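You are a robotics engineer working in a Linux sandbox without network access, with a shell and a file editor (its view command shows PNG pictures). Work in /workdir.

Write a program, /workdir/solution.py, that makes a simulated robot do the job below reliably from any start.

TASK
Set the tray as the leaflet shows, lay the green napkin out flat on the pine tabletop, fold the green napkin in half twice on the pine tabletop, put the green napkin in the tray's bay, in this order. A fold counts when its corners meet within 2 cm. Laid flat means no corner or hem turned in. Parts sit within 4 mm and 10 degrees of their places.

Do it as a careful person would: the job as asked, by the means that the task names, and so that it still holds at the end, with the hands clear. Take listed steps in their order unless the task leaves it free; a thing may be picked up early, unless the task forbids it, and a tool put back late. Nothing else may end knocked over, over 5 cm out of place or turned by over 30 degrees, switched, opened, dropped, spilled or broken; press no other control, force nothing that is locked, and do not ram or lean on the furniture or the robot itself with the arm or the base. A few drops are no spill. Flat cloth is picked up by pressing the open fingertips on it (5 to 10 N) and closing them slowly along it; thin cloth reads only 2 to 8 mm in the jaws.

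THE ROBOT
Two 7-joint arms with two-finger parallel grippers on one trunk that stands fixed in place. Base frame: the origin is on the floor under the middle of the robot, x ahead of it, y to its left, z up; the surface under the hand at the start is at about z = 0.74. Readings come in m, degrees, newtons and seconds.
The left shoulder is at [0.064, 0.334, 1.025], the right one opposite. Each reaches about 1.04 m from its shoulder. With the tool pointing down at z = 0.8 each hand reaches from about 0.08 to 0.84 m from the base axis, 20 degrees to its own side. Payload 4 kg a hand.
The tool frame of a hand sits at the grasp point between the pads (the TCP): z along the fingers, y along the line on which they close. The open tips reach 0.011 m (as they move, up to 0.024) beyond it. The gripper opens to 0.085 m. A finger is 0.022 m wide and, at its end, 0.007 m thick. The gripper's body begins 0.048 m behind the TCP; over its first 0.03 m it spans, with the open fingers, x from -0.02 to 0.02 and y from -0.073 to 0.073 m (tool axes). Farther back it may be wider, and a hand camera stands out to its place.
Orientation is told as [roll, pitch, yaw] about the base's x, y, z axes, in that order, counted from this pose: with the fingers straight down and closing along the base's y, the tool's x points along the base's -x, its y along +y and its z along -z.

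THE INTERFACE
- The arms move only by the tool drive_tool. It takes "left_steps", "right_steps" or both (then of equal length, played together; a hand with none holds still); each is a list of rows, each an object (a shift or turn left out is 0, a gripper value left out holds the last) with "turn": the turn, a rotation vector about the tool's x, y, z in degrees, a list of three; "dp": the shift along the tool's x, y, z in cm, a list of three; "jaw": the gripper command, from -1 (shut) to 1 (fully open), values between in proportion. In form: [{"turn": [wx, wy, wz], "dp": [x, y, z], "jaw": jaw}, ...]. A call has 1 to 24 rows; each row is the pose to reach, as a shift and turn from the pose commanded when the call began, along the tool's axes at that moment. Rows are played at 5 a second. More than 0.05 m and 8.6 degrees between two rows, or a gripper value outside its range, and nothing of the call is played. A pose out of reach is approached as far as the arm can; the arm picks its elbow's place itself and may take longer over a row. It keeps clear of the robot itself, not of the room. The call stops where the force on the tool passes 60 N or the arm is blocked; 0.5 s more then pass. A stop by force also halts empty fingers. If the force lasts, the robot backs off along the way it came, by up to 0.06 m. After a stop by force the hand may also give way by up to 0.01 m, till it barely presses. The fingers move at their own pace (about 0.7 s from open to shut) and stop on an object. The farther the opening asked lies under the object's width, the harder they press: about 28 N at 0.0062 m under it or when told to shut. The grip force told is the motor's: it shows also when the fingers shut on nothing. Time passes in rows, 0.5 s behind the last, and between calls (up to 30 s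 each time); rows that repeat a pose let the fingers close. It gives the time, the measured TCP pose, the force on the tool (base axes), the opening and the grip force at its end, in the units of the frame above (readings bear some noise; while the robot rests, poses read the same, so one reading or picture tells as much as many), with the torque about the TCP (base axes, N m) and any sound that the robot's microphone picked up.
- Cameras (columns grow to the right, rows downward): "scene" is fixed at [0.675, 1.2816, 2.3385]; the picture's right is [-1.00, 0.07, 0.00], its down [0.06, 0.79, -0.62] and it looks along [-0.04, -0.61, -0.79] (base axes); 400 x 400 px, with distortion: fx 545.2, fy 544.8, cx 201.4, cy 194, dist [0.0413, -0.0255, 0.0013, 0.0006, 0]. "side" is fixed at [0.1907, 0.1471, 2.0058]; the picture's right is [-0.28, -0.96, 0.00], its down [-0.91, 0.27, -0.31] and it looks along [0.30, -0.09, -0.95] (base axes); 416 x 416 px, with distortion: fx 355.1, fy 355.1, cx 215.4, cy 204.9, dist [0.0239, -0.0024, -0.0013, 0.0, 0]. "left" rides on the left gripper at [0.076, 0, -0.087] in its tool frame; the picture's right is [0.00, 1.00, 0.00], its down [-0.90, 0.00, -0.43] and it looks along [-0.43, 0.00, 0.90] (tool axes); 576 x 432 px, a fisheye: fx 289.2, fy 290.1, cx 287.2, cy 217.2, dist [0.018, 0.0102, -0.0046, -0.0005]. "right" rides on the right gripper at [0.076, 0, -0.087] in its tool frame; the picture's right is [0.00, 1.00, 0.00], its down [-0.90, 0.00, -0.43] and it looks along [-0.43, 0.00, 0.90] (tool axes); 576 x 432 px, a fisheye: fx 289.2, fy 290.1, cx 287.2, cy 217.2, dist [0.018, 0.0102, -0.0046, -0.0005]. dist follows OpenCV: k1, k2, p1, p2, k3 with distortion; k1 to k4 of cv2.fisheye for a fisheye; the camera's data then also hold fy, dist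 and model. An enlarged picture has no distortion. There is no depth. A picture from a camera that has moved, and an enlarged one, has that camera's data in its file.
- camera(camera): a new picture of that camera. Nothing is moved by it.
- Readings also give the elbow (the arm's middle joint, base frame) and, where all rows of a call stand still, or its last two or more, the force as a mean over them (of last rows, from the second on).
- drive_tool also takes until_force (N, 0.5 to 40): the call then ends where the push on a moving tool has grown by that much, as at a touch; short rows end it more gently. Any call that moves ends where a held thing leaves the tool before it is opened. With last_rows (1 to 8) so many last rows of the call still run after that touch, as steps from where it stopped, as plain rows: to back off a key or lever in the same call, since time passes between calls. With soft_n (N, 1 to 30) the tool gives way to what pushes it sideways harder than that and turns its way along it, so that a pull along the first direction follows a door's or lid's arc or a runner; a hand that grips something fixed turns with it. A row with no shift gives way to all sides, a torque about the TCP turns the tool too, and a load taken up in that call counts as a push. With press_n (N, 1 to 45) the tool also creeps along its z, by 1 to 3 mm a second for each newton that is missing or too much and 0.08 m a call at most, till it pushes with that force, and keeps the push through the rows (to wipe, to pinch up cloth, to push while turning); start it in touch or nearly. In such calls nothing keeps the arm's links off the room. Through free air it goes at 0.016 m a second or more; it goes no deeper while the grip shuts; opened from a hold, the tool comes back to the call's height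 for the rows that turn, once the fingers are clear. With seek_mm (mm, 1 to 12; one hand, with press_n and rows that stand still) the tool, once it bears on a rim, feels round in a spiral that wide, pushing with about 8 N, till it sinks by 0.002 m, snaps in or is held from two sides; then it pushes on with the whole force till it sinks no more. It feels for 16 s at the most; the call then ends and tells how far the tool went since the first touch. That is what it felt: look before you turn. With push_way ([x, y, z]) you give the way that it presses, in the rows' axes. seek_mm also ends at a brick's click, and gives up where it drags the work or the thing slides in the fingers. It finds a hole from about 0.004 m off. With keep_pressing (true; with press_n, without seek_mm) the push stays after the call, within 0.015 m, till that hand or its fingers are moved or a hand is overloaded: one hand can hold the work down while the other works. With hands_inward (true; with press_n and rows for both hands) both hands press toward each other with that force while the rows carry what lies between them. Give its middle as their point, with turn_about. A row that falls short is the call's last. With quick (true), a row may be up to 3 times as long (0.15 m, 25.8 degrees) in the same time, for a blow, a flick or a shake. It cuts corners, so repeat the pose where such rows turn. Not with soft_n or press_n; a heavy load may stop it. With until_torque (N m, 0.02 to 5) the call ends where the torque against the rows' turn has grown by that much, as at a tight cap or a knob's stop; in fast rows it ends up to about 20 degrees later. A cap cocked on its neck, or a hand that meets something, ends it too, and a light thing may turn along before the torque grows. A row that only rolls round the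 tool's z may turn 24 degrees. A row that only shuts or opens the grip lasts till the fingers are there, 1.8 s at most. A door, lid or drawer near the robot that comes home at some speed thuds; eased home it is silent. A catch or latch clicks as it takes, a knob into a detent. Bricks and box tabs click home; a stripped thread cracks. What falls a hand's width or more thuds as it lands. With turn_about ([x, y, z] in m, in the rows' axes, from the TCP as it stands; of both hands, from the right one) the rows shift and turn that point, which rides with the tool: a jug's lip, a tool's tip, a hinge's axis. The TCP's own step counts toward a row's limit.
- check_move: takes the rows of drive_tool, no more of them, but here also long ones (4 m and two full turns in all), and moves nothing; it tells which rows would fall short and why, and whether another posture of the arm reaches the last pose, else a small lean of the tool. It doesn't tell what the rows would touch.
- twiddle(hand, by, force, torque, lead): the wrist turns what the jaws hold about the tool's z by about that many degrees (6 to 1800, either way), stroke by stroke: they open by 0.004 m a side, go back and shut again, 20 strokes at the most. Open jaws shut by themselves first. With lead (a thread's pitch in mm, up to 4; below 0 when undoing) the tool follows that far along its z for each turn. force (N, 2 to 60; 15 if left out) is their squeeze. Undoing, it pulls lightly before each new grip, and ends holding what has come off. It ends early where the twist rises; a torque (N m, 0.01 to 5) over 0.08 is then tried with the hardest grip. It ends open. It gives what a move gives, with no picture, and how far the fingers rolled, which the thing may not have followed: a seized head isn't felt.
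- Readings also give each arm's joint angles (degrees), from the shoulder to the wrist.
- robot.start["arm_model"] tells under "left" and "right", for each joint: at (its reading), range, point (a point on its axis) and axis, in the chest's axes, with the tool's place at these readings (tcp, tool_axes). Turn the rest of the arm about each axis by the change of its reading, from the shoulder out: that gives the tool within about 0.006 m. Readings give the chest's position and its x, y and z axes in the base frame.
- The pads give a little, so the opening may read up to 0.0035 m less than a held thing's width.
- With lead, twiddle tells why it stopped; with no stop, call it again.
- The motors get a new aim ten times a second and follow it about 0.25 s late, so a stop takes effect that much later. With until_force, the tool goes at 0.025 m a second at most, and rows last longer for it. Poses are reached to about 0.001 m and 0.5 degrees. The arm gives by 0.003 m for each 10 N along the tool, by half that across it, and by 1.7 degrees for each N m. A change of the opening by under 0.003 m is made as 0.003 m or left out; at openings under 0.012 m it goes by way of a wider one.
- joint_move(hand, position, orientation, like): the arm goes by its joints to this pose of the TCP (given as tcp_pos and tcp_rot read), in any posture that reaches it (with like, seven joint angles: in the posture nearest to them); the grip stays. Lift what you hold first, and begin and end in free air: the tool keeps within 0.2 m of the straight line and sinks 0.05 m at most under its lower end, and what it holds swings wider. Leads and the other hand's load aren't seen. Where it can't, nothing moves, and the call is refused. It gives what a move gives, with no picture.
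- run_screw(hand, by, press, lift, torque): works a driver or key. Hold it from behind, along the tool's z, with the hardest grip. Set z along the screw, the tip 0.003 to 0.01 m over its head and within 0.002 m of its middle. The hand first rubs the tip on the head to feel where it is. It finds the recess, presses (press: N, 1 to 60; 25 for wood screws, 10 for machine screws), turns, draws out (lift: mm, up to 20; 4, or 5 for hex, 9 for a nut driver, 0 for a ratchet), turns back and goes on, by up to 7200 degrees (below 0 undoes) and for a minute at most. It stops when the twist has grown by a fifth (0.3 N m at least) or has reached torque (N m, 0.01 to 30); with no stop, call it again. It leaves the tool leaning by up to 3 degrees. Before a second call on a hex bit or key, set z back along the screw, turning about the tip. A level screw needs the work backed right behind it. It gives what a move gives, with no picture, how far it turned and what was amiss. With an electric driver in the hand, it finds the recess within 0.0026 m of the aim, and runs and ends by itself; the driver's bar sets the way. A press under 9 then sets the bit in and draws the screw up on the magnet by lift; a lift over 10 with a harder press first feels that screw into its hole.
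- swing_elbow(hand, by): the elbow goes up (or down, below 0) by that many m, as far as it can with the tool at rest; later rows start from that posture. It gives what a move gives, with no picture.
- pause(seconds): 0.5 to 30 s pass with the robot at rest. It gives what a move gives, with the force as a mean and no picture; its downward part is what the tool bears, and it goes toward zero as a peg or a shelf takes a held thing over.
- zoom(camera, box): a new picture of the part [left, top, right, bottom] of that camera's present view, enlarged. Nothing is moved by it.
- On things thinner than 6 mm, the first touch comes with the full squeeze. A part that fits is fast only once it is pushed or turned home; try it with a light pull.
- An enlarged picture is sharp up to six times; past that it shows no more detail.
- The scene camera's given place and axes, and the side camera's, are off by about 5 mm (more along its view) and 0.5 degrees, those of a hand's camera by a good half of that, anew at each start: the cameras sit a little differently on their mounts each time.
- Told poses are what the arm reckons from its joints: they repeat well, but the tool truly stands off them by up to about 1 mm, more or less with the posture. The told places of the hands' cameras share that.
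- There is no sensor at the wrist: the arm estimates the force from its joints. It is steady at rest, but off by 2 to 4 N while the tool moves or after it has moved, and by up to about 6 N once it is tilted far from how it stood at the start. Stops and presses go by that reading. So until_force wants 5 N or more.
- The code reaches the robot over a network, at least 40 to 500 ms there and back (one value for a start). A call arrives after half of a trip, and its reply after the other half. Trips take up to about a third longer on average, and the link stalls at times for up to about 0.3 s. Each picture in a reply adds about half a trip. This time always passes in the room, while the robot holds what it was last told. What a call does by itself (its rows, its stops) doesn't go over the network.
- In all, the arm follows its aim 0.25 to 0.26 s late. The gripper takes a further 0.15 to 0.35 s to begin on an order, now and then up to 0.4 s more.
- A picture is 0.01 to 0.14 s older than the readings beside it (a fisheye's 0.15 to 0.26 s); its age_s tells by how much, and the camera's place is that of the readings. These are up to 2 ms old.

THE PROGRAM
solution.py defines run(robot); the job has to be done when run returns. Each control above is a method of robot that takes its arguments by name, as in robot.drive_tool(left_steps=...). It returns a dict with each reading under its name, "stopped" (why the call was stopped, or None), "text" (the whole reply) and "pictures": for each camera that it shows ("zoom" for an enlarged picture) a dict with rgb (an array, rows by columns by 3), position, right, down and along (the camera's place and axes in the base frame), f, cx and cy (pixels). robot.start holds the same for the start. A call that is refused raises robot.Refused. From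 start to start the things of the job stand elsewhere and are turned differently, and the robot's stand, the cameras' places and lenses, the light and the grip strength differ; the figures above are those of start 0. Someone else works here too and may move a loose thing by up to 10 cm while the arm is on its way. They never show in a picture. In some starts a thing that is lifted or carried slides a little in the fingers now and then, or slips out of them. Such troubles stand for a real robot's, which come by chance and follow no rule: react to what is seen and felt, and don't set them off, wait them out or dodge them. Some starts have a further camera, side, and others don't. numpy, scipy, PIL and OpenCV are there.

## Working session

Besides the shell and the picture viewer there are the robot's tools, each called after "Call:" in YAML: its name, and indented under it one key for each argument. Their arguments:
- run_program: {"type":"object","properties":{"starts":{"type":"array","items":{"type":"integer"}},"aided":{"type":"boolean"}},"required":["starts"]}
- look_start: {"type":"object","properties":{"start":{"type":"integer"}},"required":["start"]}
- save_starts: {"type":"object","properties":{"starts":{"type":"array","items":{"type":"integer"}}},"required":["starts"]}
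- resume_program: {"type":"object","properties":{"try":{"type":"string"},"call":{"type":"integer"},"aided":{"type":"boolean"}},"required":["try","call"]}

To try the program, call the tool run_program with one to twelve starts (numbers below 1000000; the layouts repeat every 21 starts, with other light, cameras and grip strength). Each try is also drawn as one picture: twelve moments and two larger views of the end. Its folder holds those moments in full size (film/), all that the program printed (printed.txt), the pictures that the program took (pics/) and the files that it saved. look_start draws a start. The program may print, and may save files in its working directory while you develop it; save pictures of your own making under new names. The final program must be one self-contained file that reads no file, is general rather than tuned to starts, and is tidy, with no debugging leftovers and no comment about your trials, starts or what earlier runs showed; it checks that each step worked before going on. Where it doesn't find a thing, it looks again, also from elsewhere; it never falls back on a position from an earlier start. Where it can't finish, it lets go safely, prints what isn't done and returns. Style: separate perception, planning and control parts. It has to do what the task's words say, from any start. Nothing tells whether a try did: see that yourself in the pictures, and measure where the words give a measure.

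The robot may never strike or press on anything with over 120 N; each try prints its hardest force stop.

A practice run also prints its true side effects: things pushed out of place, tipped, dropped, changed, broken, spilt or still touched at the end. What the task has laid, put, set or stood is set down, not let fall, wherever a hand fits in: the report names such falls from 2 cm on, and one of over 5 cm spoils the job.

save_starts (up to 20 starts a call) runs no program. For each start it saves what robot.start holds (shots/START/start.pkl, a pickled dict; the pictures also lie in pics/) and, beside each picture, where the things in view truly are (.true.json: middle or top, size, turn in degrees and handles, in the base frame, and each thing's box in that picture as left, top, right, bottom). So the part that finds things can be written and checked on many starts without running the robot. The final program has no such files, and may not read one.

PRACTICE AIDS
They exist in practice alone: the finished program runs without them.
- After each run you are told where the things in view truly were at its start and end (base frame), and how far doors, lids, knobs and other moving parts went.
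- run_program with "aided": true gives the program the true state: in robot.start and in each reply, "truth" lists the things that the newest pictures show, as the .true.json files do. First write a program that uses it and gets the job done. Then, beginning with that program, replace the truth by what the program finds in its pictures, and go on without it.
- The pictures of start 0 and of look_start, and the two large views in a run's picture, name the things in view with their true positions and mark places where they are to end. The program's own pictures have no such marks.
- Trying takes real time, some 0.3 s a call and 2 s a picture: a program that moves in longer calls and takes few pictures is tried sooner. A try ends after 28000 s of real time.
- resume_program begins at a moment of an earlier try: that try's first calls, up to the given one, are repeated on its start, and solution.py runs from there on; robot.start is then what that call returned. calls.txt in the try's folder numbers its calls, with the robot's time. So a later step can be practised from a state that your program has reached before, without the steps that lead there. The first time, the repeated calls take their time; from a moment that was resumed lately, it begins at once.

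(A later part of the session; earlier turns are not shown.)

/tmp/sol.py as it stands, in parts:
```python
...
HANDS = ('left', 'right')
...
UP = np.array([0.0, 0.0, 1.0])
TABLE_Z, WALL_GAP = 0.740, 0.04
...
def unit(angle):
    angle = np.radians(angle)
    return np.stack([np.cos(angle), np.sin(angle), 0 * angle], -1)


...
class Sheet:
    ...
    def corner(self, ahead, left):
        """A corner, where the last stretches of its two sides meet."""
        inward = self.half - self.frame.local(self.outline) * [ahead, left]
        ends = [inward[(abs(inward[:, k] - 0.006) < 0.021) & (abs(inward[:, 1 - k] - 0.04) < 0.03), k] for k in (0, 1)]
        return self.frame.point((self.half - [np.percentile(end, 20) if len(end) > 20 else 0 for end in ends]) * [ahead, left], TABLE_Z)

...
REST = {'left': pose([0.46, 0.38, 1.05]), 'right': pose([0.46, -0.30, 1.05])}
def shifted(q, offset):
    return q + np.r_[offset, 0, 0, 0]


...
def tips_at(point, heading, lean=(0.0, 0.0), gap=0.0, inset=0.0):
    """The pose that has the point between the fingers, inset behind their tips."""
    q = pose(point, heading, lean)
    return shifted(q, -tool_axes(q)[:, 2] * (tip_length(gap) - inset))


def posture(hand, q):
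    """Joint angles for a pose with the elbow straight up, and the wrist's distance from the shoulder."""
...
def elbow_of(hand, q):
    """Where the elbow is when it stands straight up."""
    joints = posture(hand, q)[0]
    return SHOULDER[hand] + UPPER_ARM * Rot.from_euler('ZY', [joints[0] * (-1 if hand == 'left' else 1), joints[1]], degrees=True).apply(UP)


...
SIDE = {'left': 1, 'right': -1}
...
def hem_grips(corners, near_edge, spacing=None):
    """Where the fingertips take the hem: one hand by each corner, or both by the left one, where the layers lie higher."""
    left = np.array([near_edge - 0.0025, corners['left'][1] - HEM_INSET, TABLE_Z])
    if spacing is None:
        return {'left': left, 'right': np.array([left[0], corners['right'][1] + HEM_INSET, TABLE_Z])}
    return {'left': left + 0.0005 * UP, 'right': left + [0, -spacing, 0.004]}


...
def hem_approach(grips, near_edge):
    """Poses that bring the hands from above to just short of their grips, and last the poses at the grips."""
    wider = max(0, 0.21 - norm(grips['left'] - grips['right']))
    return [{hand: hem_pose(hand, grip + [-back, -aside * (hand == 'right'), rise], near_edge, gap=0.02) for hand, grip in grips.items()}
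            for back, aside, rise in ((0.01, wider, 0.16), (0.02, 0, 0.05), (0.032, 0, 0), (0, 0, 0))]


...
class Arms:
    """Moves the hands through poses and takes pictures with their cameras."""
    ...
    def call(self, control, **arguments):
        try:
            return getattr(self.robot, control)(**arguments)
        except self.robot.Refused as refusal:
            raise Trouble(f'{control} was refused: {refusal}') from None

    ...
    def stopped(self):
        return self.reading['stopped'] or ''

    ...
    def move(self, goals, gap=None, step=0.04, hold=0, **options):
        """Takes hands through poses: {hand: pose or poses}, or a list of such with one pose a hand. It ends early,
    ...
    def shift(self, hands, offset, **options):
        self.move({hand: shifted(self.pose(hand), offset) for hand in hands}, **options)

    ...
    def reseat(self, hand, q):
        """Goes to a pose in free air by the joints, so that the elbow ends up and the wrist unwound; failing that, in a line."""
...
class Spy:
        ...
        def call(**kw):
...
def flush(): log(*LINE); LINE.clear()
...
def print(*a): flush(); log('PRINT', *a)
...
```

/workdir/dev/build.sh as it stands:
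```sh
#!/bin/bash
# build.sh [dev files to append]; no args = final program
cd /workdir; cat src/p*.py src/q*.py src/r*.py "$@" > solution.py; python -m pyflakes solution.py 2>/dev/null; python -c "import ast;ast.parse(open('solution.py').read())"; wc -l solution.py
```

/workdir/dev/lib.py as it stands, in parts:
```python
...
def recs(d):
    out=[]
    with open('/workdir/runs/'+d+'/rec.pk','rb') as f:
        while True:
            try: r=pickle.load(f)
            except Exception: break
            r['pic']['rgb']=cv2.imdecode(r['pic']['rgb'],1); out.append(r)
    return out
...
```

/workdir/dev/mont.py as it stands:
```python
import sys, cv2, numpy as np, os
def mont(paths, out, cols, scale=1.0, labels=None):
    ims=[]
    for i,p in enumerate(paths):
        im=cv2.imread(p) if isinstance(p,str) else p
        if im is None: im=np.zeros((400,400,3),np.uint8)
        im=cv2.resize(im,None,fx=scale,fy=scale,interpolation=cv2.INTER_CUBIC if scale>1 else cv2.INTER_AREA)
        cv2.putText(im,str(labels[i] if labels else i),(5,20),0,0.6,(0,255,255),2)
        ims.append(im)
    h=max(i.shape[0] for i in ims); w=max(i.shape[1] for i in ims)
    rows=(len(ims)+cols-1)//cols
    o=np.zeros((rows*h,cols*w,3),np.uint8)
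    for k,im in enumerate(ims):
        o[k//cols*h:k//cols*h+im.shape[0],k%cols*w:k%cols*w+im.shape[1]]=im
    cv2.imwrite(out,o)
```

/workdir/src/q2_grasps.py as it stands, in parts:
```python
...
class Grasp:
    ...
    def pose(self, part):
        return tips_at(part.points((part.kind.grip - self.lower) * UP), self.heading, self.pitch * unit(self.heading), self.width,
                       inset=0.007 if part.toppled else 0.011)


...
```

View /workdir/runs/051_start2268/film.png

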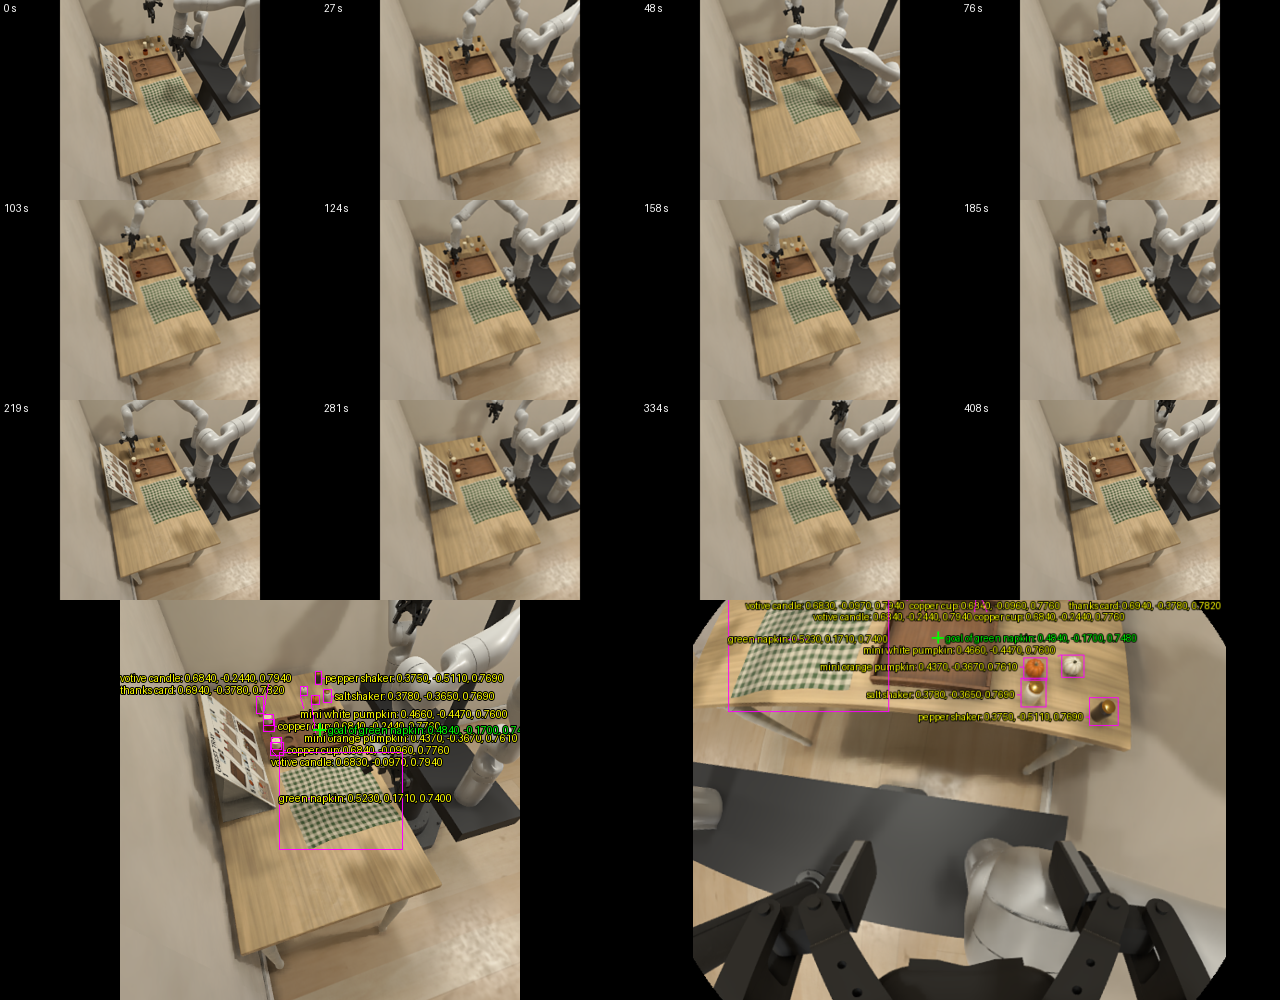

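```bash
cd /workdir/dev; cat t48.py; cat lib.py; python - <<'E'
from lib import *
R=recs('051_start2268')
for i,r in enumerate(R):
    if i>=26: print(i,r['tag'],r['n'],np.round(r['st']['right_tcp_pos'],3),np.round(r['st']['right_tcp_rot']),np.round(r['st']['right_joint angles']))
E
```

```text
from lib import *
ims=[];lab=[]
for a in sys.argv[2:]:
    d,ks=a.split(':'); R=recs(d if '_' in d else sys.argv[1]+'_start'+d)
    for k in ks.split(','):
        r=R[int(k)]; ims.append(rs(bgr(r['pic']['rgb']),260)); lab.append('%s:%s %s'%(d[-3:],k,r['tag'][:4]))
show(ims,6,lab)
import glob,json,pickle,sys,os
sys.path.insert(0,'/workdir/dev')
for _f in sorted(glob.glob('/workdir/src/[pq]*.py')): exec(compile(open(_f).read(),_f,'exec'))
from mont import mont
np.set_printoptions(precision=4, suppress=True, linewidth=200, legacy='1.25')
def loadpic(f):
    d=json.load(open(f[:-4]+'.json')); d['rgb']=cv2.imread(f)[:,:,::-1].copy(); return d
def mm(a,k=0): return np.round(np.array(a)*1000,k).tolist() if k else np.round(np.array(a)*1000).astype(int).tolist()
def bgr(im): return np.clip(im[...,::-1],0,255).astype(np.uint8).copy()
def show(ims,cols,labels=None): mont(ims,'/workdir/dev/a.png',cols,labels=labels)
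def recs(d):
    out=[]
    with open('/workdir/runs/'+d+'/rec.pk','rb') as f:
        while True:
            try: r=pickle.load(f)
            except Exception: break
            r['pic']['rgb']=cv2.imdecode(r['pic']['rgb'],1); out.append(r)
    return out
def rs(im,w): return cv2.resize(im,None,fx=w/im.shape[1],fy=w/im.shape[1],interpolation=cv2.INTER_AREA if w<im.shape[1] else cv2.INTER_CUBIC)
def pic(r,cams):
    p=Picture(r['pic'],cams[r['cam']],np.array(r['st'][r['cam']+'_tcp_pos']),r['st'][r['cam']+'_finger_gap']); p.rgb=r['pic']['rgb']; return p
def newcams(): return {h:Camera(np.zeros(6)) for h in HANDS}
def draw(p,contours=(),reach=0.002,k=1,mask=True):
    im=bgr(p.rgb)
    if mask: im[p.clear==0]=im[p.clear==0]*[1,1,0.6]+[40,0,0]
    im=cv2.resize(im,None,fx=k,fy=k,interpolation=cv2.INTER_CUBIC)
    for c in contours:
        o,f,s=c.trace(reach)
        for u,oo,ff,ss in zip(p.project(c.points),o,f,s):
            if ss: cv2.circle(im,tuple(np.round(((u+.5)*k-.5)*8).astype(int).tolist()),8,(0,255,0) if ff>.25 and abs(oo)<.0008 else (0,0,255),-1,cv2.LINE_AA,3)
    return im
def ttray(r):
    for o in r['truth']:
        if o['name']=="tray's bay": return Frame(o['top'][0]+.061,o['top'][1],0)
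KINDS={k.name:k for k in (CUP,CANDLE,CARD,WHITE_PUMPKIN,ORANGE_PUMPKIN,SALT,PEPPER)}
ABB={k.name.split()[-2][:4]+k.name.split()[-1][:3]:k for k in KINDS.values()}
def calib(R):
    C=newcams(); ps=[pic(r,C) for r in R[:6]]; g,sup=fit_tray(ps,ttray(R[0]),0.008,C['right']); ps=[pic(r,C) for r in R[:6]+[r for r in R if r['tag'].startswith('aim')][:1]]; g,sup=fit_tray(ps,g,0.003,C['right']); return C,g
def truth_part(r,kind,near=None):
    os_=[o for o in r['truth'] if o['name']==kind.name]
    if not os_: return None
    if near is None:
        d=r['pic']; A=np.c_[d['right'],d['down'],d['along']]
        def off(o): l=(np.array(o['centre'])-d['position'])@A; return norm(l[:2]/l[2]*d['f']+[d['cx']-288,d['cy']-288])+1000*l[2]
        o=min(os_,key=off)
    else: o=min(os_,key=lambda o:norm(np.array(o['centre'][:2])-near[:2]))
    return Part(kind,np.r_[o['centre'][:2],o['foot_top_z'][0]],yaw_axes(o['yaw']+90),o['tilt'])
STARTS=(0,2,5,8,11,12,13,16)
def pic2(r):
    m,t=r['mount'][r['cam']]; return pic(r,{r['cam']:Camera(m,t)})
def oldrecs(d):
    R=pickle.load(open(f'/workdir/runs/{d}/rec.pkl','rb')); C=newcams(); out=[]
    for tag,cam,pc,cor,st in sorted(R,key=lambda r:r[0][:4] not in ('flat','bay')):
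        p=pic(dict(pic=pc,cam=cam,st=st),C); p.tag=tag; p.cam=cam; p.truth=cor; p.st=st; out.append(p)
    return out
def rpic(r):
    C=newcams()
    for h,(m,t) in r['mount'].items(): C[h].mount=m.copy(); C[h].table_tint=t
    return pic(r,C)
26 look thancar 100 [ 0.593 -0.384  0.868] [   2.   20. -179.] [ -9.  31.  -3. 106.   2.  24.   5.]
27 pre thancar 103 [ 0.694 -0.386  0.849] [  -0.    0. -174.] [-7. 54. -3. 57.  2. 69.  9.]
28 set thancar 113 [ 0.629 -0.168  0.865] [  0.  12. 180.] [ 18.  40.   1.  84.   4.  44. -20.]
29 lost thancar 115 [ 0.531 -0.326  1.031] [  -0.   22. -180.] [  0.   9.   0. 104.  -1.  45.   1.]
30 look thancar 117 [ 0.663 -0.157  0.873] [ -8.  29. 178.] [ 18.  36.   2.  98.   1.  15. -18.]
31 look thancar 119 [ 0.516 -0.196  1.044] [ -9.  29. 178.] [ 18.   5.   2. 110.   1.  35. -18.]
32 search 121 [ 0.351 -0.424  1.041] [   2.   10. -180.] [  2.  -7.  18. 115.   2.  62.  16.]
33 search 123 [ 0.403 -0.4    1.027] [   4.   32. -178.] [  3. -13.  15. 130.  -0.  31.  13.]
34 search 125 [ 0.587 -0.405  1.026] [   1.   34. -180.] [  4.  12.  18. 108. -20.  29.  28.]
35 search 127 [ 0.412 -0.168  1.03 ] [-12.  28. 177.] [ 26.  -6.  -1. 124.   5.  32. -30.]
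36 search 129 [ 0.406 -0.23   1.026] [ -6.  31. 178.] [ 22. -10.   1. 129.  12.  31. -29.]
37 search 131 [ 0.589 -0.223  1.025] [ -2.  34. 179.] [ 18.  13.   3. 106.  12.  29. -24.]
38 search 133 [ 0.278 -0.454  0.981] [   4.   21. -179.] [  4. -23.  31. 138.   8.  41.  22.]
39 search 136 [ 0.367 -0.453  0.976] [   7.   31. -178.] [  2. -12.  28. 140.  -6.  21.  32.]
40 search 138 [ 0.544 -0.46   0.978] [   5.   32. -178.] [  8.  13.  31. 117. -35.  24.  50.]
41 search 140 [ 0.683 -0.465  0.976] [   4.   32. -179.] [  6.  31.  31.  92. -38.  35.  44.]
42 search 143 [ 0.348 -0.31   0.992] [  1.   9. 180.] [ 27.  -6.  19. 123.   5.  54. -11.]
43 look thancar 145 [ 0.297 -0.255  0.891] [  -0.    0. -180.] [ 30.   6.  14. 134.  -3.  40. -14.]
44 look thancar 147 [ 0.312 -0.251  1.05 ] [ -3.  10. 180.] [ 34. -14.  12. 118.   4.  65. -23.]
45 look thancar 149 [ 0.344 -0.163  0.885] [  0.  24. 135.] [  58.   19.    6.  125.   32.   44. -122.]
46 look thancar 152 [ 0.172 -0.265  1.052] [ -4.  33. 179.] [ 65. -43. -18. 135.  20.  77. -82.]
47 look thancar 166 [ 0.292 -0.24   0.909] [ -0.  -0. 180.] [ 89.   8.  76. 133. -11.  46.  -5.]
48 look thancar 168 [ 0.307 -0.235  1.068] [ -3.  10. 180.] [ 88. -24.  42. 116.  21.  74. -51.]
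49 look thancar 171 [ 0.292 -0.237  0.909] [   0.    0. -180.] [ 62.   4.  43. 133.  -4.  44. -16.]
50 look thancar 173 [ 0.307 -0.233  1.068] [ -3.  10. 180.] [ 66. -17.  31. 115.  12.  70. -38.]
51 look thancar 176 [ 0.344 -0.141  0.886] [  0.  24. 135.] [  66.   21.   14.  122.   28.   44. -118.]
52 look thancar 181 [ 0.176 -0.253  1.052] [ -6.  33. 178.] [ 56. -43. -18. 135.  17.  72. -75.]
```

```bash
cd /workdir/dev; python t48.py 051 2268:27,28,29,30,31,33,34,37,41,42,43,44
```

```text
(no output)
```

View /workdir/dev/a.png

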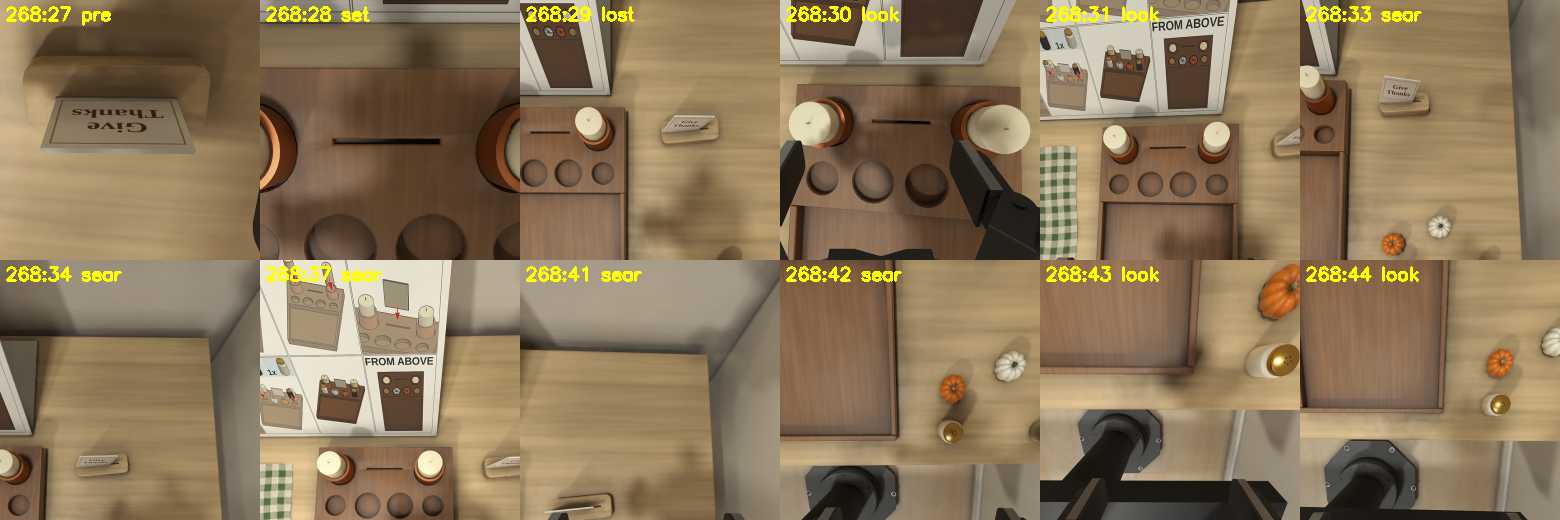

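```bash
cd /workdir; tail -22 runs/051_start2278/calls.txt | cut -c1-220; for d in runs/04[2-9]_* runs/05*; do s=${d##*start}; L=$((s%21)); if [ -f $d/log.txt ] && ([ $L = 10 ] || [ $L = 2 ]); then echo $d L$L $(grep -h '^end' $d/log.txt) $(grep -o 'J [-0-9]* [-0-9]* [-0-9]*' $d/log.txt | tr '\n' ' '); fi; done; ls runs/051_start2278 | head -30
```

```text
313 593.1 s drive_tool
314 595.1 s drive_tool
315 596.1 s drive_tool
316 598.2 s drive_tool
317 598.2 s camera
318 601.4 s drive_tool
319 606.1 s joint_move
320 611.2 s drive_tool
321 611.3 s camera
322 613.3 s drive_tool
323 615.5 s drive_tool
324 616.3 s drive_tool
325 617.9 s drive_tool
326 622.6 s drive_tool
327 624.6 s drive_tool
328 627.6 s drive_tool
329 629.4 s drive_tool
330 630.2 s drive_tool
331 635.2 s drive_tool
332 639.8 s drive_tool
333 641.6 s drive_tool
334 643.8 s drive_tool
runs/043_start2110 L10 end t 707.7 cpu 44 elbow y -0.4051 J -12 -47 25 J 25 -72 47 J 18 -92 48
runs/044_start2131 L10 end t 295.1 cpu 13 elbow y -0.4211 J -2 -58 31 J 29 -74 48 J 23 -92 51
runs/046_start2144 L2 end t 329.0 cpu 16 elbow y -0.372 J 0 -41 52 J -10 -29 47 J -4 -58 41
runs/046_start2152 L10 end t 331.3 cpu 13 elbow y -0.4071 J -4 -54 31 J 1 -56 32 J 19 -90 49
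runs/047_start2165 L2 end t 315.8 cpu 16 elbow y -0.3849 J 0 -42 50 J 12 -48 58 J 7 -66 46
runs/048_start2215 L10 end t 323.2 cpu 10 elbow y -0.3842 J -4 -54 30 J 26 -73 46 J 18 -92 48
runs/049_start2228 L2 end t 272.5 cpu 37 elbow y -0.367
runs/050_start2228 L2 end t 687.9 cpu 59 elbow y -0.401 J 2 -42 52 J 6 -44 55 J 2 -63 44
runs/050_start2257 L10 end t 303.1 cpu 42 elbow y -0.402
runs/051_start2270 L2 end t 747.5 cpu 53 elbow y -0.4089 J -1 -40 50 J 9 -46 56 J 3 -64 44
runs/051_start2278 L10 end t 643.8 cpu 55 elbow y -0.4469 J -7 -56 27 J -130 -60 -74
calls.txt
film
film.png
log.txt
pics
printed.txt
rec.pk
solution.py
state_100.pk
state_117.pk
state_131.pk
state_162.pk
state_180.pk
state_201.pk
state_219.pk
state_22.pk
state_233.pk
state_266.pk
state_301.pk
state_47.pk
state_65.pk
state_83.pk
```

```bash
cd /workdir; for d in runs/049_* runs/05*; do s=${d##*start}; L=$((s%21)); if [ -f $d/log.txt ]; then echo ${d#runs/} L$L $(grep -h -o '^start.*tray [^]]*]' $d/log.txt | cut -d' ' -f4-) $(grep -h '^end' $d/log.txt | cut -d' ' -f8) $(grep -o 'J [-0-9]* [-0-9]* [-0-9]*' $d/log.txt | tr '\n' ' '); fi; done
```

```text
049_start2228 L2 [645, -19] -0.367
049_start2231 L5 [645, -70] -0.447 J -19 -23 43 J 8 -45 56 J 0 -58 45
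049_start2232 L6 [595, -171] -0.4629 J -33 -9 30 J 18 -58 53 J 18 -64 57
049_start2233 L7 [543, -70] -0.423 J -19 -35 27 J 26 -71 50 J 22 -81 54
049_start2235 L9 [544, -119] -0.4901 J -20 -33 27 J 25 -69 50 J 23 -75 55
049_start2237 L11 [594, -171] -0.5081 J -32 -9 32 J 16 -57 52 J 18 -64 57
049_start2238 L12 [495, -220] -0.5529
049_start2239 L13 [544, -69] -0.426 J -17 -37 29 J 26 -70 50 J 24 -81 54
049_start2242 L16 [495, -70] -0.4559 J -25 -32 20 J 23 -71 43 J 24 -87 54
049_start2243 L17 [545, -69] -0.4031 J -18 -35 28 J 27 -71 51 J 21 -80 52
049_start2245 L19 [545, -68] -0.425 J -16 -37 28 J 27 -71 50 J 22 -80 53
049_start2246 L20 [545, -118] -0.4411 J -19 -33 29 J 27 -71 50 J 22 -75 55
050_start2228 L2 [644, -19] -0.401 J 2 -42 52 J 6 -44 55 J 2 -63 44
050_start2231 L5 [645, -70] -0.439 J -18 -24 43 J 5 -43 56 J 4 -62 48
050_start2238 L12 [496, -220] -0.549 J -25 -31 18 J 26 -70 46 J 29 -66 60
050_start2242 L16 [495, -69] -0.4559 J -24 -33 19 J 26 -72 46 J 25 -86 54
050_start2245 L19 [544, -68] -0.425
050_start2247 L0 [544, -171] -0.5089 J -19 -35 27 J 26 -70 51 J 28 -71 60
050_start2248 L1 [594, -69] -0.4649 J -19 -28 34 J 17 -58 52 J 14 -72 50
050_start2250 L3 [645, -69] -0.439 J -18 -22 45 J 8 -45 56 J 5 -62 48
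050_start2251 L4 [544, -119] -0.454 J -21 -31 26 J 28 -71 51 J 24 -75 56
050_start2255 L8 [594, -220] -0.491 J -32 -10 30 J 15 -57 49 J 20 -60 60
050_start2257 L10 [493, -19] -0.402
050_start2261 L14 [594, -121] -0.498 J -32 -9 32 J 18 -59 52 J 16 -68 54
051_start2268 L0 [544, -168] -0.5951
051_start2269 L1 [595, -70] -0.46 J -17 -30 36 J 16 -57 52 J 15 -73 51
051_start2270 L2 [644, -19] -0.4089 J -1 -40 50 J 9 -46 56 J 3 -64 44
051_start2271 L3 [642, -69] -0.4361 J -18 -24 43 J 5 -43 55 J 3 -61 47
051_start2272 L4 [545, -120] -0.4942 J -19 -33 28 J 25 -68 51 J 22 -74 55
051_start2274 L6 [594, -170] -0.4601 J -32 -10 31 J 15 -58 50 J 19 -64 58
051_start2275 L7 [544, -69] -0.4289 J -18 -36 28 J 29 -72 52 J 23 -81 54
051_start2276 L8 [594, -219] -0.4759 J -35 -5 32 J 16 -58 51 J 19 -60 60
051_start2278 L10 [494, -20] -0.4469 J -7 -56 27 J -130 -60 -74
051_start2280 L12 [495, -220] -0.518 J -23 -34 19 J 26 -73 46 J 32 -67 62
051_start2282 L14 [595, -120] -0.495 J -31 -10 32 J 17 -59 51 J 18 -69 55
051_start2284 L16 [494, -68] -0.4369 J -25 -30 20 J 29 -74 48 J 25 -87 54
```

```bash
cd /workdir/dev; python - <<'E'
from lib import *
for d in ('051_start2278','048_start2215'):
  R=recs(d)
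  for i,r in enumerate(R):
    if r['tag'] in ('hem','near','pre','survey','put_in_bay') and (r['tag']!='survey' or R[i-1]['tag']!='survey'): print(i,r['tag'],r['n'],np.round(r['st']['right_tcp_pos'],3),np.round(r['st']['right_tcp_rot']),np.round(r['st']['right_joint angles']),np.round(r['st']['right_elbow'],2))
E
sed -n '262,300p' ../runs/051_start2278/calls.txt | tr '\n' ';'
```

```text
53 survey 224 [ 0.417 -0.1    0.97 ] [ -8. -13. 121.] [ 23.  16.   0. 105. -17.  55. -73.] [ 0.17 -0.29  1.43]
56 hem 246 [0.224 0.237 0.761] [-50.   0. 146.] [ 78.  54. -10. 120. -36. -49. -77.] [0.14 0.   1.27]
57 hem 247 [0.224 0.237 0.761] [-50.   0. 146.] [ 78.  54. -10. 120. -36. -49. -77.] [0.14 0.   1.27]
58 near 253 [0.448 0.236 0.806] [  0. -37.  90.] [ 41.  52.  -6.  86. -56.  26. -86.] [ 0.31 -0.12  1.28]
59 near 254 [0.448 0.236 0.806] [  0. -37.  90.] [ 41.  52.  -6.  86. -56.  26. -86.] [ 0.31 -0.12  1.28]
60 pre 257 [0.482 0.229 0.774] [ -0. -37.  90.] [ 38.  57.  -7.  81. -56.  27. -82.] [ 0.34 -0.12  1.25]
61 survey 266 [ 0.417 -0.1    0.97 ] [ -8. -13. 121.] [ 23.  16.   0. 105. -18.  55. -73.] [ 0.17 -0.29  1.43]
64 hem 283 [0.223 0.35  0.76 ] [-50.   0. 146.] [ 48. 104. -92.  96. -27. -91.   4.] [ 0.34 -0.03  0.93]
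65 near 289 [0.446 0.346 0.806] [ -0. -37.  90.] [  33.  106. -130.   64.  -59.  -78.    7.] [ 0.41 -0.12  0.91]
66 pre 292 [0.482 0.348 0.778] [  0. -37.  90.] [  33.  107. -130.   56.  -60.  -74.   14.] [ 0.41 -0.12  0.91]
67 survey 301 [ 0.418 -0.1    0.97 ] [ -8. -13. 121.] [ 22.  16.  -1. 104. -17.  55. -74.] [ 0.17 -0.29  1.43]
69 put_in_bay 309 [ 0.452 -0.01   0.988] [ -6.  20. 179.] [ 40.  18.  -6. 100.  17.  44. -56.] [ 0.16 -0.25  1.43]
70 survey 317 [ 0.417 -0.1    0.97 ] [ -7. -13. 121.] [ 23.  16.  -0. 104. -17.  55. -74.] [ 0.17 -0.29  1.43]
71 hem 321 [0.224 0.378 0.759] [-50.   0. 146.] [ 55.  81. -62.  90. -45. -69. -18.] [0.31 0.   1.1 ]
7 survey 26 [ 0.419 -0.1    0.97 ] [ -8. -13. 121.] [ 23.  16.   0. 104. -17.  55. -74.] [ 0.17 -0.29  1.43]
10 hem 48 [0.226 0.236 0.756] [-50.   0. 146.] [ 78.  55. -10. 120. -36. -50. -77.] [0.14 0.01 1.26]
11 hem 49 [0.226 0.236 0.756] [-50.   0. 146.] [ 78.  55. -10. 120. -36. -50. -77.] [0.14 0.01 1.26]
12 near 55 [0.448 0.235 0.808] [  0. -37.  90.] [ 40.  52.  -6.  86. -56.  26. -85.] [ 0.32 -0.12  1.29]
13 near 56 [0.448 0.235 0.808] [  0. -37.  90.] [ 40.  52.  -6.  86. -56.  26. -85.] [ 0.32 -0.12  1.29]
14 near 58 [0.498 0.236 0.788] [  0. -37.  90.] [ 39.  57.  -3.  77. -53.  32. -88.] [ 0.34 -0.11  1.25]
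15 near 59 [0.498 0.236 0.788] [  0. -37.  90.] [ 39.  57.  -3.  77. -53.  32. -88.] [ 0.34 -0.11  1.25]
16 pre 61 [0.497 0.235 0.773] [ -0. -37.  90.] [ 38.  59.  -4.  77. -54.  30. -85.] [ 0.35 -0.11  1.24]
17 survey 70 [ 0.42 -0.1   0.97] [ -8. -13. 121.] [ 23.  16.   1. 104. -18.  55. -73.] [ 0.17 -0.29  1.43]
20 hem 86 [0.226 0.346 0.759] [-50.   0. 146.] [ 82.  58.  -6.  98. -49. -35. -62.] [0.11 0.02 1.25]
21 near 92 [0.45  0.348 0.806] [  0. -37.  90.] [ 64.  63.  27.  64. -72.  45. -97.] [0.23 0.   1.22]
22 near 94 [0.485 0.331 0.791] [  0. -37.  90.] [ 59.  65.  26.  61. -72.  47. -95.] [ 0.26 -0.    1.2 ]
23 pre 96 [0.485 0.331 0.777] [  0. -37.  90.] [ 59.  66.  26.  61. -73.  46. -94.] [ 0.26 -0.    1.19]
24 survey 105 [ 0.42 -0.1   0.97] [ -8. -13. 121.] [ 23.  16.   1. 104. -17.  55. -73.] [ 0.17 -0.29  1.43]
26 put_in_bay 113 [ 0.454 -0.008  0.989] [ -6.  20. 179.] [ 42.  18.  -4.  99.  16.  45. -56.] [ 0.16 -0.25  1.42]
27 survey 122 [ 0.42 -0.1   0.97] [ -8. -13. 121.] [ 24.  16.   2. 104. -18.  55. -72.] [ 0.17 -0.29  1.43]
28 hem 126 [0.225 0.368 0.759] [-50.   0. 146.] [ 84.  60.  -4.  94. -54. -32. -59.] [0.1  0.03 1.24]
29 pre 134 [ 0.378 -0.075  0.786] [ -1. -37.  90.] [ 25.  42.  18. 131. -92.  48. -14.] [ 0.32 -0.22  1.34]
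30 put_in_bay 143 [ 0.454 -0.009  0.988] [ -6.  20. 179.] [ 42.  18.  -5.  99.  17.  45. -56.] [ 0.16 -0.25  1.42]
262 483.0 s joint_move;263 484.8 s drive_tool;264 486.2 s swing_elbow;265 490.0 s drive_tool;266 490.1 s camera;267 494.9 s drive_tool;268 496.1 s drive_tool;269 500.7 s drive_tool;270 501.7 s drive_tool;271 504.6 s drive_tool;272 504.7 s camera;273 508.3 s drive_tool;274 509.5 s drive_tool;275 511.3 s drive_tool;276 512.2 s drive_tool;277 513.0 s drive_tool;278 515.9 s drive_tool;279 516.0 s camera;280 519.5 s drive_tool;281 524.2 s joint_move;282 530.7 s drive_tool;283 530.8 s camera;284 533.0 s drive_tool;285 534.8 s drive_tool;286 535.6 s drive_tool;287 537.2 s drive_tool;288 542.6 s drive_tool;289 542.8 s camera;290 544.9 s drive_tool;291 546.1 s drive_tool;292 546.2 s camera;293 549.2 s drive_tool;294 551.8 s drive_tool;295 553.7 s drive_tool;296 554.5 s drive_tool;297 562.5 s joint_move;298 564.5 s drive_tool;299 566.8 s swing_elbow;300 570.6 s drive_tool;
```

```bash
cd /workdir/dev; grep -l "state_" *.py; cat x3.py | head -40; sed -n '1,12p' ../runs/051_start2278/calls.txt
```

```text
dbg.py
t94.py

np.set_printoptions(precision=4, suppress=True, linewidth=200)
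def run(robot):
    a = Arms(robot); a.heading = {'left': 40., 'right': -40.}
    def rep(t):
        r = a.reading; print(t, *[(h[0], np.round(a.pose(h)[:3], 4).tolist(), r[h+'_force'], r[h+'_wrist_torque'], a.gap(h)) for h in HANDS], a.stopped()[:50])
    rep('start'); T = robot.camera(camera='left').get('truth', []); print([o['own_corners'] for o in T if 'napkin' in o['name']])
    robot.zoom(camera='left', box=[208, 200, 368, 360]); robot.zoom(camera='right', box=[208, 200, 368, 360])
    for k in range(5):
        a.shift(HANDS, 0.002*UP, gap=0.0, hold=1); rep(k)
    robot.zoom(camera='left', box=[208, 200, 368, 360])
1 7.7 s joint_move
2 16.2 s joint_move
3 18.0 s drive_tool
4 18.1 s camera
5 21.1 s drive_tool
6 21.2 s camera
7 24.1 s drive_tool
8 24.2 s camera
9 27.3 s drive_tool
10 27.5 s zoom
11 30.9 s drive_tool
12 31.0 s zoom
```

```bash
cd /workdir/dev; cat > x4.py <<'E'

np.set_printoptions(precision=3, suppress=True, linewidth=200)
def run(robot):
    a = Arms(robot); a.heading = {'left': 40., 'right': -60.}
    def rep(t):
        r = a.reading; print(t, *[(h[0], np.round(a.pose(h), 3).tolist(), np.round(r[h+'_joint angles']).tolist(), r[h+'_elbow']) for h in HANDS], a.stopped()[:80]); print('   ', r['text'][:300].replace('\n', ' | '))
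    rep('start')
    edge = 0.2685; corner = np.array([edge-.014, .596, TABLE_Z])
    corner[1] = a.pose('left')[1] - hem_approach(hem_grips({'left': corner}, edge, .125), edge)[0]['left'][1] + corner[1]
    ap = hem_approach(hem_grips({'left': corner}, edge, .125), edge)[:-1]
    print(ap[0], posture('right', ap[0]['right']), elbow_of('right', ap[0]['right']))
    a.reseat('right', ap[0]['right']); rep('reseat')
    a.move(ap[1:], .04, step=.03, hold=1); rep('approach')
    a.reading = a.call('swing_elbow', hand='right', by=.2); rep('swing')
    a.reading = a.call('swing_elbow', hand='right', by=.2); rep('swing')
E
cd ..; dev/build.sh dev/x4.py
```

```text
2037 solution.py
```

Call:
resume_program:
  try: "051_start2278"
  call: 280

```text
start 2278: the program ran to its end; ended at 529 s after 4 calls; force stops 0; side effects: none; picture: runs/052_start2278/film.png
truly, at the start (base frame, m): copper cup middle [0.397, -0.332, 0.76], turned 167.0 degrees; copper cup middle [0.792, -0.293, 0.76], turned 160.0 degrees; salt shaker middle [0.331, -0.376, 0.769], turned 50.0 degrees; pepper shaker middle [0.354, -0.221, 0.769], turned -115.0 degrees; mini white pumpkin middle [0.669, -0.36, 0.76], turned -26.0 degrees; mini orange pumpkin middle [0.487, -0.212, 0.761], turned -82.0 degrees; thanks card middle [0.692, -0.256, 0.776], turned -82.0 degrees; votive candle middle [0.567, -0.215, 0.774], turned -94.0 degrees; votive candle middle [0.424, -0.267, 0.774], turned -180.0 degrees; green napkin middle [0.455, 0.392, 0.74], its own corners [[0.33, 0.617, 0.741], [0.246, 0.276, 0.719], [0.573, 0.177, 0.741], [0.667, 0.518, 0.741]], 100% lying open; pine tabletop top [0.59, 0.15, 0.74], turned -90.0 degrees; tray's bay top [0.434, -0.02, 0.748],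 turned -90.0 degrees; guest tray middle [0.495, -0.02, 0.753], turned -90.0 degrees; tray leaflet middle [0.793, 0.101, 0.873], turned -91.0 degrees; card block middle [0.692, -0.256, 0.748], turned -82.0 degrees
truly, at the end (base frame, m): copper cup middle [0.633, 0.054, 0.776], turned 167.0 degrees; copper cup middle [0.634, -0.095, 0.776], turned 161.0 degrees; salt shaker middle [0.576, 0.06, 0.785], turned 55.0 degrees; pepper shaker middle [0.575, -0.1, 0.785], turned -116.0 degrees; mini white pumpkin middle [0.574, 0.006, 0.776], turned -90.0 degrees; mini orange pumpkin middle [0.574, -0.047, 0.777], turned -90.0 degrees; thanks card middle [0.637, -0.021, 0.786], turned -90.0 degrees; votive candle middle [0.634, -0.095, 0.794], turned -94.0 degrees; votive candle middle [0.634, 0.054, 0.794], turned -180.0 degrees; green napkin middle [0.43, 0.421, 0.742], its own corners [[0.258, 0.507, 0.742], [0.601, 0.5, 0.743], [0.604, 0.502, 0.741], [0.253, 0.504, 0.739]], 51% lying open; pine tabletop top [0.59, 0.15, 0.74], turned -90.0 degrees; tray's bay top [0.434, -0.02, 0.748], turned -90.0 degrees
  0.919, -34.   , -27.96 , -41.452])} (array([ 83.033,  32.888,   0.   , 112.925, -59.723, -23.776, -50.694]), np.float64(0.4157204246137988)) [ 0.092 -0.107  1.378]
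reseat ('l', [0.245, 0.505, 0.915, 33.553, -27.841, 41.772], [-46.0, 40.0, 52.0, 120.0, -43.0, 94.0, 94.0], [0.2439, 0.534, 1.3441]) ('r', [0.245, 0.264, 0.919, -34.24, -27.906, -41.609], [81.0, 33.0, -1.0, 114.0, -58.0, -24.0, -52.0], [0.099, -0.1069, 1.3789]) 
    time: 524.2 | left_tcp_pos: [0.2449, 0.5049, 0.9153] | left_tcp_rot: [50.2, 0.1, -146.4] | left_force: [1.1, 1.1, 0.9] | left_wrist_torque: [0.21, 0.12, -0.16] | left_finger_gap: 0.04 | left_grasp_force: 0.1 | left_joint angles: [-46.3, 40.0, 52.2, 119.9, -43.2, 93.7, 93.8] | left_elbow: [0.2439, 0.534, 1.3441] | rig
approach ('l', [0.224, 0.505, 0.756, 33.953, -28.132, 41.577], [-56.0, 63.0, 42.0, 121.0, -57.0, 81.0, 112.0], [0.2638, 0.648, 1.2099]) ('r', [0.224, 0.349, 0.759, -34.013, -28.402, -41.273], [83.0, 59.0, -5.0, 98.0, -50.0, -35.0, -62.0], [0.1101, 0.0252, 1.244]) 
    time: 526.8 | left_tcp_pos: [0.2236, 0.5047, 0.7556] | left_tcp_rot: [50.2, 0.1, -146.0] | left_force: [-0.1, 2.7, 0.0] | left_wrist_torque: [-0.3, -0.1, -0.35] | left_finger_gap: 0.04 | left_grasp_force: 0.0 | left_joint angles: [-56.3, 63.3, 41.6, 121.0, -56.7, 80.8, 112.5] | left_elbow: [0.2638, 0.648, 1.2099] | r
swing ('l', [0.224, 0.505, 0.756, 33.906, -28.193, 41.536], [-56.0, 63.0, 42.0, 121.0, -57.0, 81.0, 112.0], [0.264, 0.648, 1.2108]) ('r', [0.224, 0.349, 0.76, -34.013, -28.402, -41.273], [83.0, 59.0, -5.0, 98.0, -50.0, -35.0, -62.0], [0.11, 0.025, 1.245]) 
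    time: 527.7 | left_tcp_pos: [0.2238, 0.5047, 0.7559] | left_tcp_rot: [50.2, 0.2, -146.0] | left_force: [-0.1, 2.7, 0.0] | left_wrist_torque: [-0.31, -0.1, -0.36] | left_finger_gap: 0.04 | left_grasp_force: 0.1 | left_joint angles: [-56.2, 63.2, 41.6, 121.1, -56.7, 80.8, 112.4] | left_elbow: [0.264, 0.648, 1.2108] | r
swing ('l', [0.224, 0.505, 0.756, 33.953, -28.132, 41.577], [-56.0, 63.0, 42.0, 121.0, -57.0, 81.0, 112.0], [0.264, 0.648, 1.2108]) ('r', [0.224, 0.349, 0.76, -34.013, -28.402, -41.273], [83.0, 59.0, -5.0, 98.0, -50.0, -35.0, -62.0], [0.11, 0.025, 1.245]) 
    time: 528.6 | left_tcp_pos: [0.2238, 0.5046, 0.7559] | left_tcp_rot: [50.2, 0.1, -146.0] | left_force: [-0.1, 2.7, -0.1] | left_wrist_torque: [-0.3, -0.14, -0.34] | left_finger_gap: 0.04 | left_grasp_force: 0.1 | left_joint angles: [-56.2, 63.2, 41.6, 121.1, -56.7, 80.8, 112.4] | left_elbow: [0.264, 0.648, 1.2108] |
```

```bash
cd /workdir/dev; cat > x4.py <<'E'

np.set_printoptions(precision=3, suppress=True, linewidth=200)
SL = [56]
def hem_pose(hand, point, near_edge, turned=0.0, gap=0.0):
    side, slant = SIDE[hand], SL[0] if hand == 'right' else 56
    lying = np.r_[side * (90 - slant), 50 * unit(180 - side * slant)[:2]]
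    angles = lying + turned * (np.array([side * 90, 0, side * 37]) - lying)
    return tips_at(point, angles[0], angles[1:], gap)
def run(robot):
    a = Arms(robot)
    for h in HANDS: a.reseat(h, REST[h])
    a.move({'left': pose([.4, .6, 1.0])})
    out = open('log.txt', 'w')
    for edge, sl, spacing, ys in ((.268, 56, .125, (.34, .35, .36, .38, .40)), (.262, 56, .125, (.33, .35, .37)), (.268, 62, .125, (.35, .37, .39, .41)), (.262, 62, .125, (.35, .38, .41)),
                              (.268, 56, .31, (.22, .24, .26, .28)), (.315, 50, .125, (.32, .34, .36, .38))):
        SL[0] = sl
        for y in ys:
            a.reseat('right', pose([edge + 0.15, -0.10, 0.97], -60, (0, -15)))
            ap = hem_approach(hem_grips({'left': np.array([edge, y+spacing+.02, TABLE_Z])}, edge, spacing), edge)
            ap = [{'right': shifted(p['right'], .012*UP)} for p in ap]
            a.reseat('right', ap[0]['right']); t = a.reading['time']; j0 = np.round(a.reading['right_joint angles']).astype(int).tolist()
            try: a.move(ap[1:-1], .04, step=.03, hold=1)
            except Trouble as e: out.write(str(e)[:80]+'\n')
            r = a.reading; out.write(f"{edge} {sl} {spacing} {y} {j0[:3]} -> {np.round(r['right_joint angles']).astype(int).tolist()} {r['right_elbow']} {r['time']-t:.1f} model {np.round(posture('right', ap[2]['right'])[0][:2])}\n"); out.flush()
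            a.shift(['right'], .17*UP)
E
cd ..; dev/build.sh dev/x4.py
```

```text
2047 solution.py
```

Call:
run_program:
  starts: [2271]
  aided: true

```text
start 2271: the program ran to its end; ended at 340 s after 95 calls; force stops 0; side effects: none; picture: runs/053_start2271/film.png
truly, at the start (base frame, m): copper cup middle [0.64, -0.374, 0.76], turned 73.0 degrees; copper cup middle [0.725, -0.388, 0.76], turned -166.0 degrees; salt shaker middle [0.552, -0.313, 0.769], turned 109.0 degrees; pepper shaker middle [0.511, -0.373, 0.769], turned -161.0 degrees; mini white pumpkin middle [0.642, -0.237, 0.76], turned 88.0 degrees; mini orange pumpkin middle [0.547, -0.222, 0.761], turned -93.0 degrees; thanks card middle [0.737, -0.262, 0.776], turned -110.0 degrees; votive candle middle [0.476, -0.278, 0.774], turned -119.0 degrees; votive candle middle [0.967, -0.247, 0.774], turned -9.0 degrees; green napkin middle [0.589, 0.268, 0.74], its own corners [[0.392, 0.416, 0.713], [0.443, 0.069, 0.741], [0.789, 0.125, 0.741], [0.726, 0.473, 0.741]], 100% lying open; pine tabletop top [0.74, 0.1, 0.74], turned -90.0 degrees; tray's bay top [0.584, -0.07, 0.748], turned -90.0 degrees; guest tray middle [0.645, -0.07, 0.753], turned -90.0 degrees; card block middle [0.737, -0.262, 0.748], turned -110.0 degrees
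truly, at the end (base frame, m): copper cup middle [0.64, -0.374, 0.76], turned 73.0 degrees; copper cup middle [0.725, -0.388, 0.76], turned -166.0 degrees; salt shaker middle [0.552, -0.313, 0.769], turned 109.0 degrees; pepper shaker middle [0.511, -0.373, 0.769], turned -161.0 degrees; mini white pumpkin middle [0.642, -0.237, 0.76], turned 88.0 degrees; mini orange pumpkin middle [0.547, -0.222, 0.761], turned -93.0 degrees; thanks card middle [0.737, -0.262, 0.776], turned -110.0 degrees; votive candle middle [0.476, -0.278, 0.774], turned -119.0 degrees; votive candle middle [0.967, -0.247, 0.774], turned -9.0 degrees; green napkin middle [0.589, 0.268, 0.74], its own corners [[0.392, 0.416, 0.713], [0.443, 0.069, 0.741], [0.789, 0.125, 0.741], [0.726, 0.473, 0.741]], 100% lying open; pine tabletop top [0.74, 0.1, 0.74], turned -90.0 degrees; tray's bay top [0.584, -0.07, 0.748], turned -90.0 degrees
```

```bash
cd /workdir; cat runs/053_*/log.txt
```

```text
0.268 56 0.125 0.34 [81, 29, -1] -> [81, 56, -7, 103, -47, -37, -64] [0.1168, 0.0141, 1.261] 2.6 model [87. 56.]
0.268 56 0.125 0.35 [81, 30, -1] -> [81, 56, -7, 101, -49, -36, -62] [0.1181, 0.016, 1.2581] 2.6 model [87. 56.]
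0.268 56 0.125 0.36 [81, 31, -1] -> [82, 57, -7, 99, -50, -35, -61] [0.1169, 0.0181, 1.255] 2.6 model [87. 57.]
0.268 56 0.125 0.38 [82, 32, -1] -> [83, 58, -6, 95, -55, -33, -56] [0.1111, 0.0228, 1.2481] 2.6 model [87. 58.]
0.268 56 0.125 0.4 [83, 34, 0] -> [84, 59, -5, 91, -58, -30, -52] [0.106, 0.029, 1.2398] 2.6 model [87. 59.]
0.262 56 0.125 0.33 [82, 28, -1] -> [82, 55, -7, 106, -46, -38, -66] [0.115, 0.011, 1.2651] 2.6 model [87. 55.]
0.262 56 0.125 0.35 [82, 30, -1] -> [82, 56, -7, 102, -49, -36, -63] [0.1141, 0.0161, 1.2581] 2.7 model [87. 56.]
0.262 56 0.125 0.37 [83, 32, -1] -> [83, 58, -7, 97, -52, -34, -59] [0.11, 0.021, 1.252] 2.6 model [88. 57.]
0.268 62 0.125 0.35 [77, 29, -2] -> [78, 56, -8, 104, -36, -35, -67] [0.1381, 0.009, 1.2621] 2.6 model [84. 56.]
0.268 62 0.125 0.37 [78, 31, -2] -> [78, 57, -8, 100, -40, -32, -63] [0.138, 0.013, 1.2561] 2.7 model [84. 57.]
0.268 62 0.125 0.39 [78, 32, -2] -> [79, 58, -8, 95, -44, -30, -58] [0.1359, 0.019, 1.2472] 2.6 model [84. 58.]
0.268 62 0.125 0.41 [79, 34, -1] -> [79, 59, -8, 91, -48, -28, -54] [0.1339, 0.0241, 1.2401] 2.6 model [85. 59.]
0.262 62 0.125 0.35 [78, 29, -1] -> [79, 56, -7, 104, -37, -35, -68] [0.1311, 0.0101, 1.2621] 2.6 model [85. 55.]
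0.262 62 0.125 0.38 [80, 31, 0] -> [80, 57, -7, 98, -42, -31, -62] [0.127, 0.0172, 1.2529] 2.6 model [85. 57.]
0.262 62 0.125 0.41 [80, 34, -2] -> [80, 59, -8, 91, -49, -29, -54] [0.1309, 0.025, 1.2398] 2.6 model [85. 59.]
0.268 56 0.31 0.22 [81, 26, 0] -> [77, 53, -10, 126, -33, -53, -80] [0.1391, -0.005, 1.2801] 2.4 model [86. 52.]
0.268 56 0.31 0.24 [81, 28, 0] -> [77, 53, -11, 123, -35, -50, -77] [0.1431, -0.0048, 1.2789] 2.4 model [86. 52.]
0.268 56 0.31 0.26 [81, 29, -1] -> [77, 54, -12, 119, -38, -48, -74] [0.1431, -0.0029, 1.276] 2.5 model [86. 53.]
0.268 56 0.31 0.28 [82, 31, -1] -> [78, 54, -11, 115, -40, -46, -71] [0.139, 0.0001, 1.2728] 2.4 model [86. 53.]
0.315 50 0.125 0.32 [78, 29, 0] -> [79, 56, -6, 104, -50, -37, -65] [0.1307, 0.0099, 1.262] 2.6 model [83. 56.]
0.315 50 0.125 0.34 [78, 31, -1] -> [79, 57, -6, 100, -53, -36, -61] [0.13, 0.015, 1.2551] 2.6 model [84. 57.]
0.315 50 0.125 0.36 [78, 32, -1] -> [80, 58, -6, 95, -57, -34, -56] [0.129, 0.0192, 1.249] 2.6 model [84. 58.]
0.315 50 0.125 0.38 [79, 34, 0] -> [81, 59, -4, 91, -62, -32, -52] [0.1201, 0.0261, 1.2409] 2.6 model [84. 59.]
```

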